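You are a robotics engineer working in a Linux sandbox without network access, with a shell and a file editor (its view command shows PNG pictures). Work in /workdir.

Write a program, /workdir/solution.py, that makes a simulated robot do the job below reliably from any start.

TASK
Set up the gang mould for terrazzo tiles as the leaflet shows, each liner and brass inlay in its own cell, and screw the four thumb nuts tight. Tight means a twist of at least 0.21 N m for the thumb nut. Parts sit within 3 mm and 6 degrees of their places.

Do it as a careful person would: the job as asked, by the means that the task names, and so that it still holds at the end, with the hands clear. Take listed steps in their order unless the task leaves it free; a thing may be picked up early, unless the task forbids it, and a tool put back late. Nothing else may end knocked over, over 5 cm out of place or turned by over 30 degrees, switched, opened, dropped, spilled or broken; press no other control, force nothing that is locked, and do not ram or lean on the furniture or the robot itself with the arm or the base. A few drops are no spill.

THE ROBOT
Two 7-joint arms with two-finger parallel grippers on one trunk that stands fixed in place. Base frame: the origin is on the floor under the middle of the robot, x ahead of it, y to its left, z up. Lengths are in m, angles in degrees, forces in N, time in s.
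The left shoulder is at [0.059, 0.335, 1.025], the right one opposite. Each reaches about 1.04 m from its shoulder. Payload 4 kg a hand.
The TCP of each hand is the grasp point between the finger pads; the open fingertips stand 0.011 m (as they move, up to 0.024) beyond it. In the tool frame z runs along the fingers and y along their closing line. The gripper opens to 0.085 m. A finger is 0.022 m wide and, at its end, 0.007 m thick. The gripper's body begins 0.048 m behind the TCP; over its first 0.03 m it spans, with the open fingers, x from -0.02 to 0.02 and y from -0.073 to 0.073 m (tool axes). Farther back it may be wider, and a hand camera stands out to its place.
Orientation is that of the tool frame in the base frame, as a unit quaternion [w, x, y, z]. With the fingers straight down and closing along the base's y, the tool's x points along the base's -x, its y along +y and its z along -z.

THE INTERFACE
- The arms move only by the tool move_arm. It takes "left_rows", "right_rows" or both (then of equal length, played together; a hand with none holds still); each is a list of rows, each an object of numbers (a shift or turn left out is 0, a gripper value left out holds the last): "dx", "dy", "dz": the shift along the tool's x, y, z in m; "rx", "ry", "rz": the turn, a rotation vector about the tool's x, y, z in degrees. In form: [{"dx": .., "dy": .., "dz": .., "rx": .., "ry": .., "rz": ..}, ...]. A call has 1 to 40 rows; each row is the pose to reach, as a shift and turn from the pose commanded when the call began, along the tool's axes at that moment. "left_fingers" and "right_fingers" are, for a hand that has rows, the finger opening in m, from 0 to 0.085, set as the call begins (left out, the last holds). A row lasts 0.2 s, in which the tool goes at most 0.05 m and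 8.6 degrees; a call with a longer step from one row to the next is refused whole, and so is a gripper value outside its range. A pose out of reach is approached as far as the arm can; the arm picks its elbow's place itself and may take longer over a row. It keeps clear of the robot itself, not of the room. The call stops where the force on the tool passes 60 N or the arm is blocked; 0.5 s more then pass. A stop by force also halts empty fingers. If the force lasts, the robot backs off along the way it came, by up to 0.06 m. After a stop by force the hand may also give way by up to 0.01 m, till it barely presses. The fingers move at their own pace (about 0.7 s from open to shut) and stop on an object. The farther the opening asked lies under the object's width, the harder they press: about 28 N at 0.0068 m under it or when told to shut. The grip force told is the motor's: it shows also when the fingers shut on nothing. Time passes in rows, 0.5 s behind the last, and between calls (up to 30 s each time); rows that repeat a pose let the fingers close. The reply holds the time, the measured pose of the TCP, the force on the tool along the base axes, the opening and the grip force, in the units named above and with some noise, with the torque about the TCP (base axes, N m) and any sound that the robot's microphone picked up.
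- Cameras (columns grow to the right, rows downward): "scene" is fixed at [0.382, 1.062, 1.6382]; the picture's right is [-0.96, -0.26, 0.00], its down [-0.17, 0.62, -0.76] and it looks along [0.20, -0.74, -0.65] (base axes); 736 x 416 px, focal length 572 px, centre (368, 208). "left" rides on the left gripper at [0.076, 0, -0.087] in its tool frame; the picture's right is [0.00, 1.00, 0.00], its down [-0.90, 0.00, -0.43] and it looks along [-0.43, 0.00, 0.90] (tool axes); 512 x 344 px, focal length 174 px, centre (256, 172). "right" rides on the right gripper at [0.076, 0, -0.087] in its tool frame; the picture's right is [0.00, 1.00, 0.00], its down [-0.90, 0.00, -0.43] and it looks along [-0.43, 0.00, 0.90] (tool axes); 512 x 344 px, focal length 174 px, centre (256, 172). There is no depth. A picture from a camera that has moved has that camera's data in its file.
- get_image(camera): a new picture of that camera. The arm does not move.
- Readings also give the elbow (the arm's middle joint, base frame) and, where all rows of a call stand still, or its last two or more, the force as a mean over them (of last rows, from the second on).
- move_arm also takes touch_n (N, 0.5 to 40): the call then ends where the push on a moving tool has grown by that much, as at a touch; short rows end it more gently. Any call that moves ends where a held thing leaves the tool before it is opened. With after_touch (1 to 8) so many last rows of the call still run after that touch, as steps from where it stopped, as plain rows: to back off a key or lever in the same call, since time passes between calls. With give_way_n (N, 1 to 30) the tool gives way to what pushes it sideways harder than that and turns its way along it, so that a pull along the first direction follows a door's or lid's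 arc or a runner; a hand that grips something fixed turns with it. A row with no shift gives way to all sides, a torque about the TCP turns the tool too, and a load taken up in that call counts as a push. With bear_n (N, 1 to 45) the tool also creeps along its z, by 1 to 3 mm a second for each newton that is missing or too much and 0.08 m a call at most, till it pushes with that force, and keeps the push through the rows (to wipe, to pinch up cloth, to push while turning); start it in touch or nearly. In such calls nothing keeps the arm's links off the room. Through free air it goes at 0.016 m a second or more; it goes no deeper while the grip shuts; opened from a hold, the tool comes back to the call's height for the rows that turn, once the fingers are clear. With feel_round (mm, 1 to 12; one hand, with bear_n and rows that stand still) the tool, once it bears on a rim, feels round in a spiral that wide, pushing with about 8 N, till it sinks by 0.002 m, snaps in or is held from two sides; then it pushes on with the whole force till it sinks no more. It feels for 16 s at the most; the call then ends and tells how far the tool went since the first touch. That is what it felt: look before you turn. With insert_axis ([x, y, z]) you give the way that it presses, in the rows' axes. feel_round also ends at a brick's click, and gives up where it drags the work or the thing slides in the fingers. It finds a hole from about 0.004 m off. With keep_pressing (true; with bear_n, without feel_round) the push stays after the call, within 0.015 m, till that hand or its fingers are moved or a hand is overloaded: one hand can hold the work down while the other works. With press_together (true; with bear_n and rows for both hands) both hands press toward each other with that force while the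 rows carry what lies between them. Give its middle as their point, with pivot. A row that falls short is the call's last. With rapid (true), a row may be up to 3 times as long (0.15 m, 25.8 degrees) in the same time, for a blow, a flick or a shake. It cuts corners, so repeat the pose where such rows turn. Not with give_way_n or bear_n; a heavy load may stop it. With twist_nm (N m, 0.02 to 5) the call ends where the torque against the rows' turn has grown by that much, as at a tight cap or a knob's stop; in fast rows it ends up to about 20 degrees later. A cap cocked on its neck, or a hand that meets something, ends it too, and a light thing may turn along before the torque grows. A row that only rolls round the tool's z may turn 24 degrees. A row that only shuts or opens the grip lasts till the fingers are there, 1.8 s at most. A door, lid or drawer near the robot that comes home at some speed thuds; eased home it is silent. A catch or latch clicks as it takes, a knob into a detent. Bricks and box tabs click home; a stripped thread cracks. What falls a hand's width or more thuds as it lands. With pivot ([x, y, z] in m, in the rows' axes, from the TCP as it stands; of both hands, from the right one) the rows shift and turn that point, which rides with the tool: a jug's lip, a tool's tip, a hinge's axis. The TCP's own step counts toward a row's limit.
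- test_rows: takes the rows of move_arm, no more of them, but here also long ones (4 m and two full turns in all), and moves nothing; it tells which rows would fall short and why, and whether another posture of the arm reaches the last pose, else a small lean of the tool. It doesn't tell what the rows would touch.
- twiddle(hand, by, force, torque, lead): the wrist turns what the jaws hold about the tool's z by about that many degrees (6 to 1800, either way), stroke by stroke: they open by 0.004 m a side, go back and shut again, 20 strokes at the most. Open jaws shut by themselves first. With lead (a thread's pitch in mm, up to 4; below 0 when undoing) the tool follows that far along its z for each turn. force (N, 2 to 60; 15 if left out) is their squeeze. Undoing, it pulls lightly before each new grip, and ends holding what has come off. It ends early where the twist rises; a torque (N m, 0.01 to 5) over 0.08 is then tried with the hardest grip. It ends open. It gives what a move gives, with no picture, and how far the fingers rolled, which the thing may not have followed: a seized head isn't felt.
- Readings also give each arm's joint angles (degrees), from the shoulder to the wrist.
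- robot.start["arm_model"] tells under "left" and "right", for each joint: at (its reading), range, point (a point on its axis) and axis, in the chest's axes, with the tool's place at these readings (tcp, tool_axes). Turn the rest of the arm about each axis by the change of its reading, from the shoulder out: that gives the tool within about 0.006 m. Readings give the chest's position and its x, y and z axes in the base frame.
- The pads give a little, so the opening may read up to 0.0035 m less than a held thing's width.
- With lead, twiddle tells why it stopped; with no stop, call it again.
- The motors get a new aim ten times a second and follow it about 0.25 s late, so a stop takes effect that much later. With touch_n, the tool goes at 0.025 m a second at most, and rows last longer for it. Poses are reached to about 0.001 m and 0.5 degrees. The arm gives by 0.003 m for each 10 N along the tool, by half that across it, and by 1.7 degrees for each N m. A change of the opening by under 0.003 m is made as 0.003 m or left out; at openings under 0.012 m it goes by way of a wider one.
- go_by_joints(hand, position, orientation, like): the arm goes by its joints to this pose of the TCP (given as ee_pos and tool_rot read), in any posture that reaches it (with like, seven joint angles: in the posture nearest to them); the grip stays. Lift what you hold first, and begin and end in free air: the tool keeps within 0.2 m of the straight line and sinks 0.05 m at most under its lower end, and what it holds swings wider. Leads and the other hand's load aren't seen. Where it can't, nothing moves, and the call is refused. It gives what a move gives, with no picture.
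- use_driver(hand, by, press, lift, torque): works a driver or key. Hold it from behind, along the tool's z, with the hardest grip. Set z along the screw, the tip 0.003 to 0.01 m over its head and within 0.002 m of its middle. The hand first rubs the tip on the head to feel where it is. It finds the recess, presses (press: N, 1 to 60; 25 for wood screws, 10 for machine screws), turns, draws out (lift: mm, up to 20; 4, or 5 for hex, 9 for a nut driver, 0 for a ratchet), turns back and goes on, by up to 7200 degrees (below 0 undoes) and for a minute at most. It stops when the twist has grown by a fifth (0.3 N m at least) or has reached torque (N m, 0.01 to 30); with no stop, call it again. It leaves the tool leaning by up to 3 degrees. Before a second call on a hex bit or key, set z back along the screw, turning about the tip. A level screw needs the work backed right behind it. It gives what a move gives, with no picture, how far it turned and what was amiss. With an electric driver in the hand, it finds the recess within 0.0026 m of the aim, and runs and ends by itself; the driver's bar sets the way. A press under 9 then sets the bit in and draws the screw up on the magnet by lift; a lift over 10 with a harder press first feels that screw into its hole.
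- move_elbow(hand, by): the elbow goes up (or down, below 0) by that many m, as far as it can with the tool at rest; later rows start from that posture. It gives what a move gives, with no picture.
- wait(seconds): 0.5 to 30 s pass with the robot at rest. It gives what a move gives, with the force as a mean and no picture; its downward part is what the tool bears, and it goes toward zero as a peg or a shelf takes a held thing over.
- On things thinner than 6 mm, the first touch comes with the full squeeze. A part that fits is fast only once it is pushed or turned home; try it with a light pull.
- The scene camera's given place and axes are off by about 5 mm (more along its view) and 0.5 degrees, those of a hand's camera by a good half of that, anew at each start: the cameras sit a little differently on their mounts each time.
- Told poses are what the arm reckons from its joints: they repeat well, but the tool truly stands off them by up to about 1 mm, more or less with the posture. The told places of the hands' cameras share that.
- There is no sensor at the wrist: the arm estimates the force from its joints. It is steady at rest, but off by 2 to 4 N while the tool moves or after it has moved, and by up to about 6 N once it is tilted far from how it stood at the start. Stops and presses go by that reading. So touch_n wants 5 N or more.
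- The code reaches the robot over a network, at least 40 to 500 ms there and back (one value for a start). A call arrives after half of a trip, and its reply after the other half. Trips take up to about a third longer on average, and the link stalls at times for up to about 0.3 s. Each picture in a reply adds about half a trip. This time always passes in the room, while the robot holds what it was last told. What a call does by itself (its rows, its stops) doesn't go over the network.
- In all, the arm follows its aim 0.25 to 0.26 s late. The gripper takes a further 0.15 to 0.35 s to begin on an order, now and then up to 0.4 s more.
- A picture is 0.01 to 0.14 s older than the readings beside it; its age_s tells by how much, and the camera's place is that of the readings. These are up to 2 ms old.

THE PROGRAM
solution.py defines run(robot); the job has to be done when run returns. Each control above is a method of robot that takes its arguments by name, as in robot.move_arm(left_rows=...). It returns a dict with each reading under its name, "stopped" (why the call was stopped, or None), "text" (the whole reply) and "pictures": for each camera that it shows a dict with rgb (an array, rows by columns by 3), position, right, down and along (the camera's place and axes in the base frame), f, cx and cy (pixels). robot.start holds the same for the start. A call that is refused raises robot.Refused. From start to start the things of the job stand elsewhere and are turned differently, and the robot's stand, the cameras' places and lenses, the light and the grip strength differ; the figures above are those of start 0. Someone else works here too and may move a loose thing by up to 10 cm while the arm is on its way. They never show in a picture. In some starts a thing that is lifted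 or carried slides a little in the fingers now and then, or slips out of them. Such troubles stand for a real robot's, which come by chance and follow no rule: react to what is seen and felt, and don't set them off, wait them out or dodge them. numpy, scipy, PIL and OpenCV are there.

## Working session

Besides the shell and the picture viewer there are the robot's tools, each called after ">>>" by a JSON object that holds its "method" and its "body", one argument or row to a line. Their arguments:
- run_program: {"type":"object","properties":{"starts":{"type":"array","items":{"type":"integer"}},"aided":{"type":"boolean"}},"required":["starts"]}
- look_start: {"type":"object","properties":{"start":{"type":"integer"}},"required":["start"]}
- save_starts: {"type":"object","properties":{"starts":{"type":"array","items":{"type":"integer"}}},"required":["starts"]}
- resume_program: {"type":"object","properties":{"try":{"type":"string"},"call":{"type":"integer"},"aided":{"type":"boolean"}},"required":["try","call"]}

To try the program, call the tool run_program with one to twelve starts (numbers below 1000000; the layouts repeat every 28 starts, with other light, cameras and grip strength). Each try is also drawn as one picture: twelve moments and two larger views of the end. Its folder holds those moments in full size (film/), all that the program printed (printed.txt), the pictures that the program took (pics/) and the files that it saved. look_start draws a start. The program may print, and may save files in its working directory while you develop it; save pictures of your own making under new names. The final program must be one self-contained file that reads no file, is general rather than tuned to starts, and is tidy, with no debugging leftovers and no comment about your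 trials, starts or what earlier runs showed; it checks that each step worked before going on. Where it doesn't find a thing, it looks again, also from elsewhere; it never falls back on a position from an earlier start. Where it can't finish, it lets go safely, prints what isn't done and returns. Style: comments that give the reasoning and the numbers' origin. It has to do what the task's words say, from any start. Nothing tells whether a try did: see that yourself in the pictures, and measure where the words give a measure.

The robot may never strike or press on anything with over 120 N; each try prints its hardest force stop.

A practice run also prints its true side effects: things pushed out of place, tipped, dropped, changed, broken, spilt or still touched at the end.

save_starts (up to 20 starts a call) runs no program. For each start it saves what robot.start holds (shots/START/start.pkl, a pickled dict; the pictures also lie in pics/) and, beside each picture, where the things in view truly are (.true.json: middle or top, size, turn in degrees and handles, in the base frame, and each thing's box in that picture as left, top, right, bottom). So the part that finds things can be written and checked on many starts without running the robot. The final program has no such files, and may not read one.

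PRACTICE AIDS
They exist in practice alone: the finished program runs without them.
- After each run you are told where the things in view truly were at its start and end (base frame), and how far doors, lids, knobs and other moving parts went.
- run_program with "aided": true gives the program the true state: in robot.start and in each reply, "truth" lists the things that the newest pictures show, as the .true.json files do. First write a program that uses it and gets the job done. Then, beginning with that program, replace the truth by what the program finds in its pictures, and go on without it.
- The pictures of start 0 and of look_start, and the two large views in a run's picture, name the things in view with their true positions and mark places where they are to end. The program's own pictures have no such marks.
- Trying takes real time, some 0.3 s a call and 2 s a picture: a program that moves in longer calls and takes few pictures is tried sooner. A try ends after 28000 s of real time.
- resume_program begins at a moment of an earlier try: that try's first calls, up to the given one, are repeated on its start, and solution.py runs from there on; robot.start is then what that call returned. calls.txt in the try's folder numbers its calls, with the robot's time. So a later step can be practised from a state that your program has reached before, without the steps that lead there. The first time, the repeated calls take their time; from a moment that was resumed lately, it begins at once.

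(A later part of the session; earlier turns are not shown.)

View /workdir/v/a.png

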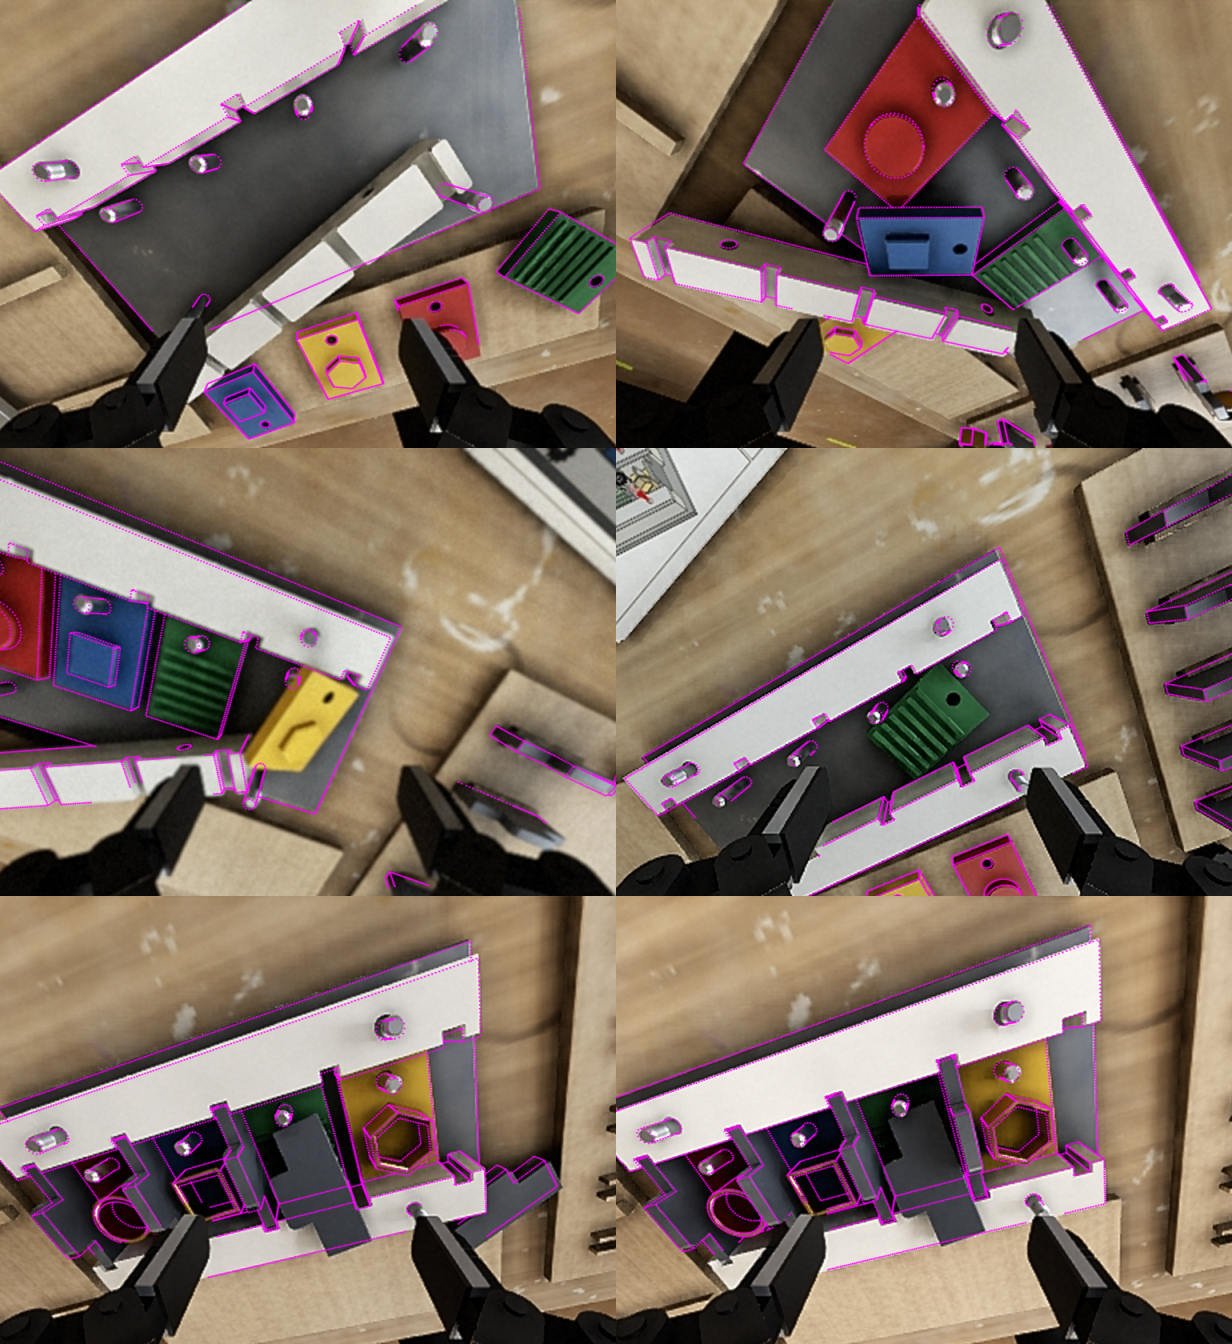

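```bash
cd /workdir; wc -l src/*.py; cat src/10_geometry.py src/20_models.py src/25_kinds.py
```

```text
   217 src/10_geometry.py
   139 src/20_models.py
   106 src/25_kinds.py
   280 src/30_vision.py
   234 src/35_find.py
   175 src/37_strays.py
   203 src/40_arms.py
   330 src/50_plan.py
    67 src/55_seats.py
   226 src/60_bench.py
   553 src/70_job.py
    12 src/80_run.py
  2542 total
import functools
import itertools

import cv2
import numpy as np
from scipy.spatial import ConvexHull, KDTree
from scipy.spatial.transform import Rotation

MM = 0.001
DEG = np.pi / 180
X, Y, Z = np.eye(3)


# ---------------------------------------------------------------------------
# Poses (4 x 4 matrices)
# ---------------------------------------------------------------------------

def shift(x=0.0, y=0.0, z=0.0):
    pose = np.eye(4)
    pose[:3, 3] = x, y, z
    return pose


def turn(axis, degrees):
    pose = np.eye(4)
    pose[:3, :3] = Rotation.from_rotvec(np.asarray(axis, float) * degrees * DEG).as_matrix()
    return pose


def flat(x, y, z, yaw):
    return shift(x, y, z) @ turn(Z, yaw)


def inv(pose):
    out = np.eye(4)
    out[:3, :3] = pose[:3, :3].T
    out[:3, 3] = -pose[:3, :3].T @ pose[:3, 3]
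    return out


def apply(pose, points):
    return np.asarray(points, float) @ pose[:3, :3].T + pose[:3, 3]


def from_step(step):
    """The pose for a step: a shift in m and a rotation vector in radians."""
    pose = shift(*step[:3])
    pose[:3, :3] = Rotation.from_rotvec(step[3:]).as_matrix()
    return pose


def to_step(pose):
    return np.r_[pose[:3, 3], Rotation.from_matrix(pose[:3, :3]).as_rotvec()]


def apart(a, b):
    """Distance in m and angle in degrees between two poses."""
    step = to_step(inv(a) @ b)
    return np.linalg.norm(step[:3]), np.linalg.norm(step[3:]) / DEG


def yaw_of(pose):
    return np.arctan2(pose[1, 0] - pose[0, 1], pose[0, 0] + pose[1, 1]) / DEG


def tilt_of(pose):
    return np.arccos(np.clip(pose[2, 2], -1, 1)) / DEG


def upright(pose):
    return tilt_of(pose) < 1


def askew(pose):
    """More tilted than a bar that has tipped over a batten of its rack."""
    return tilt_of(pose) > 8


def levelled(pose):
    return flat(*pose[:3, 3], yaw_of(pose))


def raised(pose, height):
    return shift(z=height) @ pose


def wrap(degrees, period=360.0):
    return (degrees + period / 2) % period - period / 2


def unit(v):
    return v / np.maximum(np.linalg.norm(v, axis=-1, keepdims=True), 1e-12)


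# ---------------------------------------------------------------------------
# Shapes: convex solids (what blocks a view or a finger) and edges (what a
# picture shows)
# ---------------------------------------------------------------------------

class Solid:
    """The convex hull of some points. One may look through it along its `bore`, another solid."""

    def __init__(self, corners, bore=None):
        self.corners, self.bore = np.asarray(corners, float), bore
        planes = ConvexHull(self.corners).equations
        planes = planes[np.unique(planes.round(6) + 0.0, axis=0, return_index=True)[1]]
        self.normals, self.offsets = planes[:, :3], planes[:, 3]
        self.middle = (self.corners.min(0) + self.corners.max(0)) / 2
        self.radius = np.linalg.norm(self.corners - self.middle, axis=1).max()

    def moved(self, pose):
        return Solid(apply(pose, self.corners), self.bore and self.bore.moved(pose))

    def gap(self, points):
        """How far the points are outside (below zero: inside)."""
        return (points @ self.normals.T + self.offsets).max(-1)

    def span(self, eye, points, grow):
        """Where sight lines enter and leave the solid, as shares of the way from the eye to the points."""
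        start = self.normals @ eye + self.offsets - grow
        slope = (points - eye) @ self.normals.T
        at = -start / np.where(np.abs(slope) < 1e-12, 1e-12, slope)
        return np.where(slope < 0, at, 0.0).max(1), np.where(slope >= 0, at, 1.0).min(1).clip(max=1.0)

    def hides(self, eye, points):
        """Which points the solid hides from the eye. It is shrunk a little, so as not to hide its own edges."""
        enters, leaves = self.span(eye, points, -0.25 * MM)
        first, last = self.bore.span(eye, points, 0.25 * MM) if self.bore else (1.0, 0.0)
        return (enters < leaves) & ((enters < first) | (leaves > last))


def cover(solid, spacing, faces=True):
    """Points on a solid's faces, or only along its edges and diagonals."""
    count = int(2 * solid.radius / spacing) + 1
    shares = np.array([(i, j, count - i - j) for i in range(count + 1) for j in range(count + 1 - i)]) / count
    shares = shares if faces else shares[shares.min(1) == 0]
    points = (shares @ solid.corners[ConvexHull(solid.corners).simplices]).reshape(-1, 3)
    points = np.r_[solid.corners, points]
    return points[np.unique((points / spacing).round(), axis=0, return_index=True)[1]]


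def rectangle(length, width, x=0.0, y=0.0):
    return np.array([(-1, -1), (1, -1), (1, 1), (-1, 1)]) * (length / 2, width / 2) + (x, y)


def polygon(radius, corners=24, x=0.0, y=0.0, first=0.0):
    a = first * DEG + np.arange(corners) * 2 * np.pi / corners
    return radius * np.c_[np.cos(a), np.sin(a)] + (x, y)


def prism(outline, low, high):
    return [(x, y, z) for x, y in outline for z in (low, high)]


class Shape:
    """A part's model. It is described in mm and kept in m."""

    SPACING = 1.5  # mm between edge samples: about two pixels from close by

    def __init__(self):
        self.solids, self.middles, self.radii = [], np.zeros((0, 3)), np.zeros(0)
        # per sample: point, direction, the normals of the two faces that meet
        # there, the length that it stands for, and 1 if it shows only as a contour
        self.samples = np.zeros((0, 14))
        self.vague = []   # the solids that show edges which the model leaves out

    def edge(self, a, b, face_a, face_b, contour=False):
        a, b = np.asarray(a, float), np.asarray(b, float)
        length = np.linalg.norm(b - a)
        count = max(1, int(round(length / self.SPACING)))
        points = a + np.outer((np.arange(count) + 0.5) / count, b - a)
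        rest = np.r_[unit(b - a), face_a, face_b, length / count * MM, contour]
        self.samples = np.r_[self.samples, np.c_[points * MM, np.tile(rest, (count, 1))]]

    def rim(self, outline, z, face=Z, inward=False):
        """The edge where walls along an anticlockwise outline meet a level face."""
        for a, b in zip(outline, np.roll(outline, -1, 0)):
            wall = unit(np.array([b[1] - a[1], a[0] - b[0], 0.0]))
            self.edge((*a, z), (*b, z), face, -wall if inward else wall)
        return self

    def walls(self, outline, low, high, smooth=False):
        """The upright edges of a prism; those of a round one show only as its contour."""
        sides = np.roll(outline, -1, 0) - outline
        normals = unit(np.c_[sides[:, 1], -sides[:, 0], np.zeros(len(sides))])
        for i, corner in enumerate(outline):
            self.edge((*corner, low), (*corner, high), normals[i - 1], normals[i], smooth)
        return self

    def add(self, solid):
        self.solids.append(solid)
        self.middles, self.radii = np.r_[self.middles, [solid.middle]], np.r_[self.radii, solid.radius]
        return self

    def lump(self, corners):
        """A convex solid of which only the room that it takes matters."""
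        return self.add(Solid(np.asarray(corners, float) * MM))

    def solid(self, outline, low, high):
        return self.lump(prism(outline, low, high))

    def block(self, outline, low, high, smooth=False):
        self.rim(outline, high).rim(outline, low, -Z).walls(outline, low, high, smooth)
        return self.solid(outline, low, high)

    def hole(self, diameter, x, y, z):
        return self.rim(polygon(diameter / 2, 16, x, y), z, inward=True)

    def join(self, other, pose):
        """Add another shape's edges and solids at a pose."""
        samples = other.samples.copy()
        samples[:, :12] = (samples[:, :12].reshape(-1, 4, 3) @ pose[:3, :3].T).reshape(-1, 12)
        samples[:, :3] += pose[:3, 3]
        self.samples = np.r_[self.samples, samples]
        for solid in other.solids:
            self.add(solid.moved(pose))
        return self


# ---------------------------------------------------------------------------
# The hand
# ---------------------------------------------------------------------------

CAMERA = shift(0.076, 0.0, -0.087) @ turn(Y, -25.45) @ turn(Z, 90)   # in the tool frame
PAD = (22, 37.5)   # mm: width and length of a finger's pad


def tip_ahead(opening):
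    """How far the fingertips stand beyond the TCP: they swing on 57.5 mm links."""
    sideways = 0.037 - (0.0854 - opening) / 2
    return 0.011 + np.sqrt(0.0575 ** 2 - sideways ** 2) - 0.044


@functools.cache
def hand_at(opening):
    """The gripper and its camera in the tool frame, at an opening in whole mm."""
    tip, half = tip_ahead(opening * MM) / MM, opening / 2
    hand = Shape().lump(prism(rectangle(40, 76), -80, -52))
    for s in (-1, 1):
        hand.lump(prism(rectangle(22, 7, 0, s * (half + 3.5)), tip - PAD[1], tip))
        back = [(x, y, tip - z) for x in (-11, 11) for y, z in ((3, 13), (7.5, 13))]
        back += [(x, y, tip - z) for x in (-14, 14) for y, z in ((3, 38), (21, 34), (32, 50), (3, 52))]
        link = [(x, y, tip - z) for x in (-19.5, 19.5) for y, z in ((1, 44), (32, 48))]
        link += [(x, y - half, z) for x in (-19.5, 19.5)
                 for y, z in ((7, -78), (max(68, half + 32), -85))]
        for corners in (back, link):
            hand.lump([(x, s * (half + y), z) for x, y, z in corners])
    hand.in_view = list(hand.solids)
    hand.lump(prism(polygon(39, 12), -300, -82))
    return hand.lump(prism(rectangle(72, 46, 70, 0), -130, -76))


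def hand_shape(opening):
    return hand_at(int(round(opening / MM)))


def pad_edges(opening):
    """The edges of the two pads that the hand's camera sees, as measured in its pictures."""
    pads, tip, half = Shape(), tip_ahead(opening) / MM, opening / 2 / MM
    for s in (-1, 1):
        for a, b in (((9.9, 2, -2.6), (9.9, 6.5, -2.6)), ((9.9, 2, -37), (9.9, 6.5, -37)),
                     ((9.9, 7.2, -2.5), (9.9, 7.2, -35.5)), ((9.9, 1.8, -3.5), (9.9, 1.8, -34.5)),
                     ((7, 0.7, 1.05), (-9, 0.7, 1.05)), ((-12.4, 0.7, -4.5), (-12.4, 0.7, -33.5))):
            pads.edge(*[(x, s * (half + y), tip + z) for x, y, z in (a, b)], X, X)
    return pads.samples


# ---------------------------------------------------------------------------
# The parts. Sizes (mm) are measured in close pictures; every part's frame lies
# in the middle of its foot, with z up.
# ---------------------------------------------------------------------------

PLATE, SIDE, STRAP, LINER, BOSS, INLAY, NUT = 11, 28, 8, 9, 15, 19, 14   # heights
STUD_TOP, PIN_TOP = 55, 36.5
TOP = PLATE + SIDE + STRAP   # where the nuts bear
STUDS = [(x, y) for y in (-50, 50) for x in (-87, 87)]
PITCH = 58              # from cell to cell
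PIN_Y, BOSS_Y = 24, -8
BAR = (256, 30.2)       # outline of the sides and the straps
HOLE = 8.5              # diameter of all holes
HUB = 4                 # a nut's teeth begin this far above its foot
THREAD = 2150           # degrees from a nut's first hold on its stud to the strap (7.5 mm at 1.25 mm a turn)
CELLS = {"red": -1.5, "blue": -0.5, "green": 0.5, "yellow": 1.5}   # leaflet, pins away
FORMS = {"red": "round", "blue": "square", "yellow": "hexagon"}
BOSSES = {"red": 28.1, "blue": 24.6, "yellow": 26.7}   # widths across the flats


def form(name, width, y=0.0):
    """The outline of a boss or an inlay, by its width across the flats."""
    corners, first = {"round": (24, 0), "square": (4, 45), "hexagon": (6, 30)}[name]
    return polygon(width / 2 / np.cos(np.pi / corners), corners, 0, y, first)


def base_shape():
    shape = Shape().block(rectangle(279.4, 149.4), 0, PLATE)
    for x, y in STUDS:
        shape.block(polygon(3.7, 12, x, y), PLATE, STUD_TOP, smooth=True)
    for cell in CELLS.values():
        shape.block(polygon(4, 12, cell * PITCH, PIN_Y), PLATE, PIN_TOP, smooth=True)
    return shape


def side_shape():
    """The slots face +y."""
    corners, face, floor = rectangle(*BAR), BAR[1] / 2, 9.5
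    slots = [(slot * PITCH + x, y) for slot in (2, 1, 0, -1, -2)
             for x, y in ((4.3, face), (4.3, floor), (-4.3, floor), (-4.3, face))]
    outline = np.r_[corners[:3], slots, corners[3:]]
    shape = Shape().rim(outline, SIDE).rim(outline, 0, -Z).walls(outline, 0, SIDE)
    shape.solid(rectangle(BAR[0], face + floor, 0, (floor - face) / 2), 0, SIDE)
    for low, high in ((-128, -120.3), (-111.7, -62.3), (-53.7, -4.3)):
        for s in (-1, 1):
            shape.solid(rectangle(high - low, BAR[1], s * (low + high) / 2), 0, SIDE)
    for x, _ in STUDS[:2]:
        shape.hole(HOLE, x, 0, SIDE)
    return shape


def strap_shape():
    shape = Shape().block(rectangle(*BAR), 0, STRAP)
    for x, _ in STUDS[:2]:
        shape.hole(HOLE, x, 0, STRAP)
    return shape


def liner_shape(colour):
    shape = Shape().block(rectangle(48.2, 68.2), 0, LINER).hole(HOLE, 0, PIN_Y, LINER)
    if colour in FORMS:
        return shape.block(form(FORMS[colour], BOSSES[colour], BOSS_Y), LINER, BOSS, colour == "red")
    # Green has rounded ribs instead, whose edges seem to shift with the light.
    shape.vague = shape.solid(rectangle(44, 44, 0, -9), LINER, 11).solids[-1:]
    return shape


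def inlay_shape(name):
    """A tube. Inside, its wall fades into the shadow at its foot, which so seems a little wider."""
    outer = {"round": 34, "square": 30, "hexagon": 32.4}[name]
    shape = Shape().block(form(name, outer), 0, INLAY, name == "round")
    shape.solids[0].bore = Shape().solid(form(name, outer - 4), 0, INLAY).solids[0]
    return shape.rim(form(name, outer - 5), INLAY, inward=True).rim(form(name, outer - 4), 0, inward=True)


def divider_shape():
    shape = Shape().block(rectangle(78.8, 7.7), 0, 27).block(rectangle(32.5, 7.7), 27, 41)
    x, _, z = shape.samples[:, :3].T / MM
    shape.samples = shape.samples[(abs(x) > 16.3) | (abs(z - 27) > 0.1)]   # tab and body are flush
    return shape


def nut_shape():
    """A star of twelve teeth on a low brass hub."""
    teeth, gaps = polygon(15.4, 12), polygon(13.1, 12, first=15)
    star = np.stack([teeth, gaps], 1).reshape(-1, 2)
    shape = Shape().rim(star, NUT).rim(star, HUB, -Z).hole(HOLE, 0, 0, NUT)
    shape.rim(polygon(9.2, 16), 0, -Z).rim(polygon(HOLE / 2, 16), 0, -Z, inward=True)
    return shape.solid(polygon(13.5, 12), HUB, NUT).solid(polygon(9.2, 12), 0, HUB)


class Kind:
    """A sort of part: its model, colour and count, and the turn that leaves it looking the same."""

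    def __init__(self, name, shape, colour, count, period):
        self.name, self.shape, self.colour, self.count, self.period = name, shape, colour, count, period
        self.corners = np.concatenate([solid.corners for solid in shape.solids])
        # Points scattered through the body: each must show the part's colour.
        scatter = np.random.default_rng(0).uniform(self.corners.min(0), self.corners.max(0), (900, 3))
        inside = np.min([solid.gap(scatter) for solid in shape.solids], 0) < -1.0 * MM
        self.body = scatter[inside][:40]
        self.size = np.ptp(self.corners, axis=0)
        self.middle = self.size * (0, 0, 0.5)
        self.hull, self.reversible = Solid(self.corners), colour in ("white", "brass") or name == "strap"
        self.rivals = [self]   # the kinds that only a close look tells from this one

    def skin(self):
        """Points all over the surface, so close that no stud fits between them."""
        return np.concatenate([cover(solid, 5 * MM) for solid in self.shape.solids])


BASE = Kind("base", base_shape(), "grey", 1, 360)
SIDES = Kind("slotted side", side_shape(), "white", 2, 360)
STRAPS = Kind("strap", strap_shape(), "grey", 2, 180)
DIVIDERS = Kind("divider", divider_shape(), "grey", 5, 180)
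NUTS = Kind("thumb nut", nut_shape(), "dark", 4, 30)
LINERS = {colour: Kind(colour + " liner", liner_shape(colour), colour, 1, 360) for colour in CELLS}
INLAYS = {colour: Kind(name + " inlay", inlay_shape(name), "brass", 1,
                       {"round": 0, "square": 90, "hexagon": 60}[name])
          for colour, name in FORMS.items()}
for inlay in INLAYS.values():
    inlay.rivals = list(INLAYS.values())

# The boards on which the parts are laid out (taken to reach into the bench, so that a depth
# in them counts from their top). The rack has two battens; each divider stands in a cradle.
TRAY = Kind("board", Shape().solid(rectangle(280, 240), -20, 9), "wood", 1, 180)
LINER_TRAY = Kind("liner board", Shape().solid(rectangle(100, 310), -20, 9), "wood", 1, 180)
RACK = Kind("rack", Shape().solid(rectangle(280, 240), -20, 9).solid(rectangle(11, 228, -52), 9, 17)
            .solid(rectangle(11, 228, 52), 9, 17), "wood", 1, 180)
CRADLE = Kind("cradle", Shape().solid(rectangle(60, 4, 0, 6.5), 0, 8).solid(rectangle(60, 4, 0, -6.5), 0, 8),
              "wood", 5, 180)

TABLE, FRONT = 0.740, 0.502          # the bench's top and its near edge
BOARD = TABLE + 9 * MM               # the top of the boards


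def rested(kind, pose, level):
    """The pose, raised or lowered till the part's lowest corner is on a level."""
    return raised(pose, level - apply(pose, kind.corners)[:, 2].min())


class Thing:
    def __init__(self, kind, pose, sure=True):
        self.kind, self.pose = kind, pose
        self.sure = sure   # False while it takes a look from all sides to tell how it lies

    @property
    def middle(self):
        return apply(self.pose, self.kind.middle)


class Room:
    """Everything that a hand could run into."""

    # Behind the parts stand the leaflet, which leans back, and a cloth: hands keep out.
    BACK = Shape().lump([(x + lean, y, z) for x in (915, 1400) for y in (-900, 900)
                         for lean, z in ((0, 785), (100, 1100))])

    def __init__(self, things):
        placed = [(thing.kind.shape, thing.pose) for thing in things] + [(self.BACK, np.eye(4))]
        self.planes, boxes = [], []
        for shape, pose in placed:
            for solid in shape.solids:
                self.planes.append(np.c_[solid.normals, solid.offsets] @ inv(pose))
                corners = apply(pose, solid.corners)
                boxes.append((corners.min(0) - 0.01, corners.max(0) + 0.01))
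        self.lows, self.highs = np.swapaxes(boxes, 0, 1)

    def gaps(self, points):
        """How far each point is from the nearest thing, up to 10 mm."""
        shape, points = points.shape[:-1], points.reshape(-1, 3)
        gaps = np.minimum(points[:, 2] - TABLE, 0.01)
        for i in np.flatnonzero(((self.lows < points.max(0)) & (self.highs > points.min(0))).all(1)):
            near = np.flatnonzero(((points > self.lows[i]) & (points < self.highs[i])).all(1))
            planes = self.planes[i]
            gaps[near] = np.minimum(gaps[near], (points[near] @ planes[:, :3].T + planes[:, 3]).max(1))
        return gaps.reshape(shape)

    def bears(self, kind, pose):
        """How likely a part is to rest in this pose: best if sunk into nothing and borne on all sides."""
        points = apply(pose, kind.skin)
        gaps = self.gaps(points)
        feet = (points[gaps < 3 * MM, :2] / MM).astype(np.float32)
        if gaps.min() < -4 * MM or not len(feet):
            return 0.6
        middle = apply(pose, kind.middle)[:2] / MM
        return 1.0 if cv2.pointPolygonTest(cv2.convexHull(feet), middle.tolist(), True) > -4 else 0.75

    def lay(self, kind, pose):
        """The pose, raised or lowered by up to 3 mm onto what bears the part's lowest points."""
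        points = apply(pose, kind.skin)
        gaps = self.gaps(points[points[:, 2] < points[:, 2].min() + 0.3 * MM])
        gaps = gaps[np.abs(gaps) < 3 * MM]
        return raised(pose, -np.median(gaps)) if len(gaps) else pose
```

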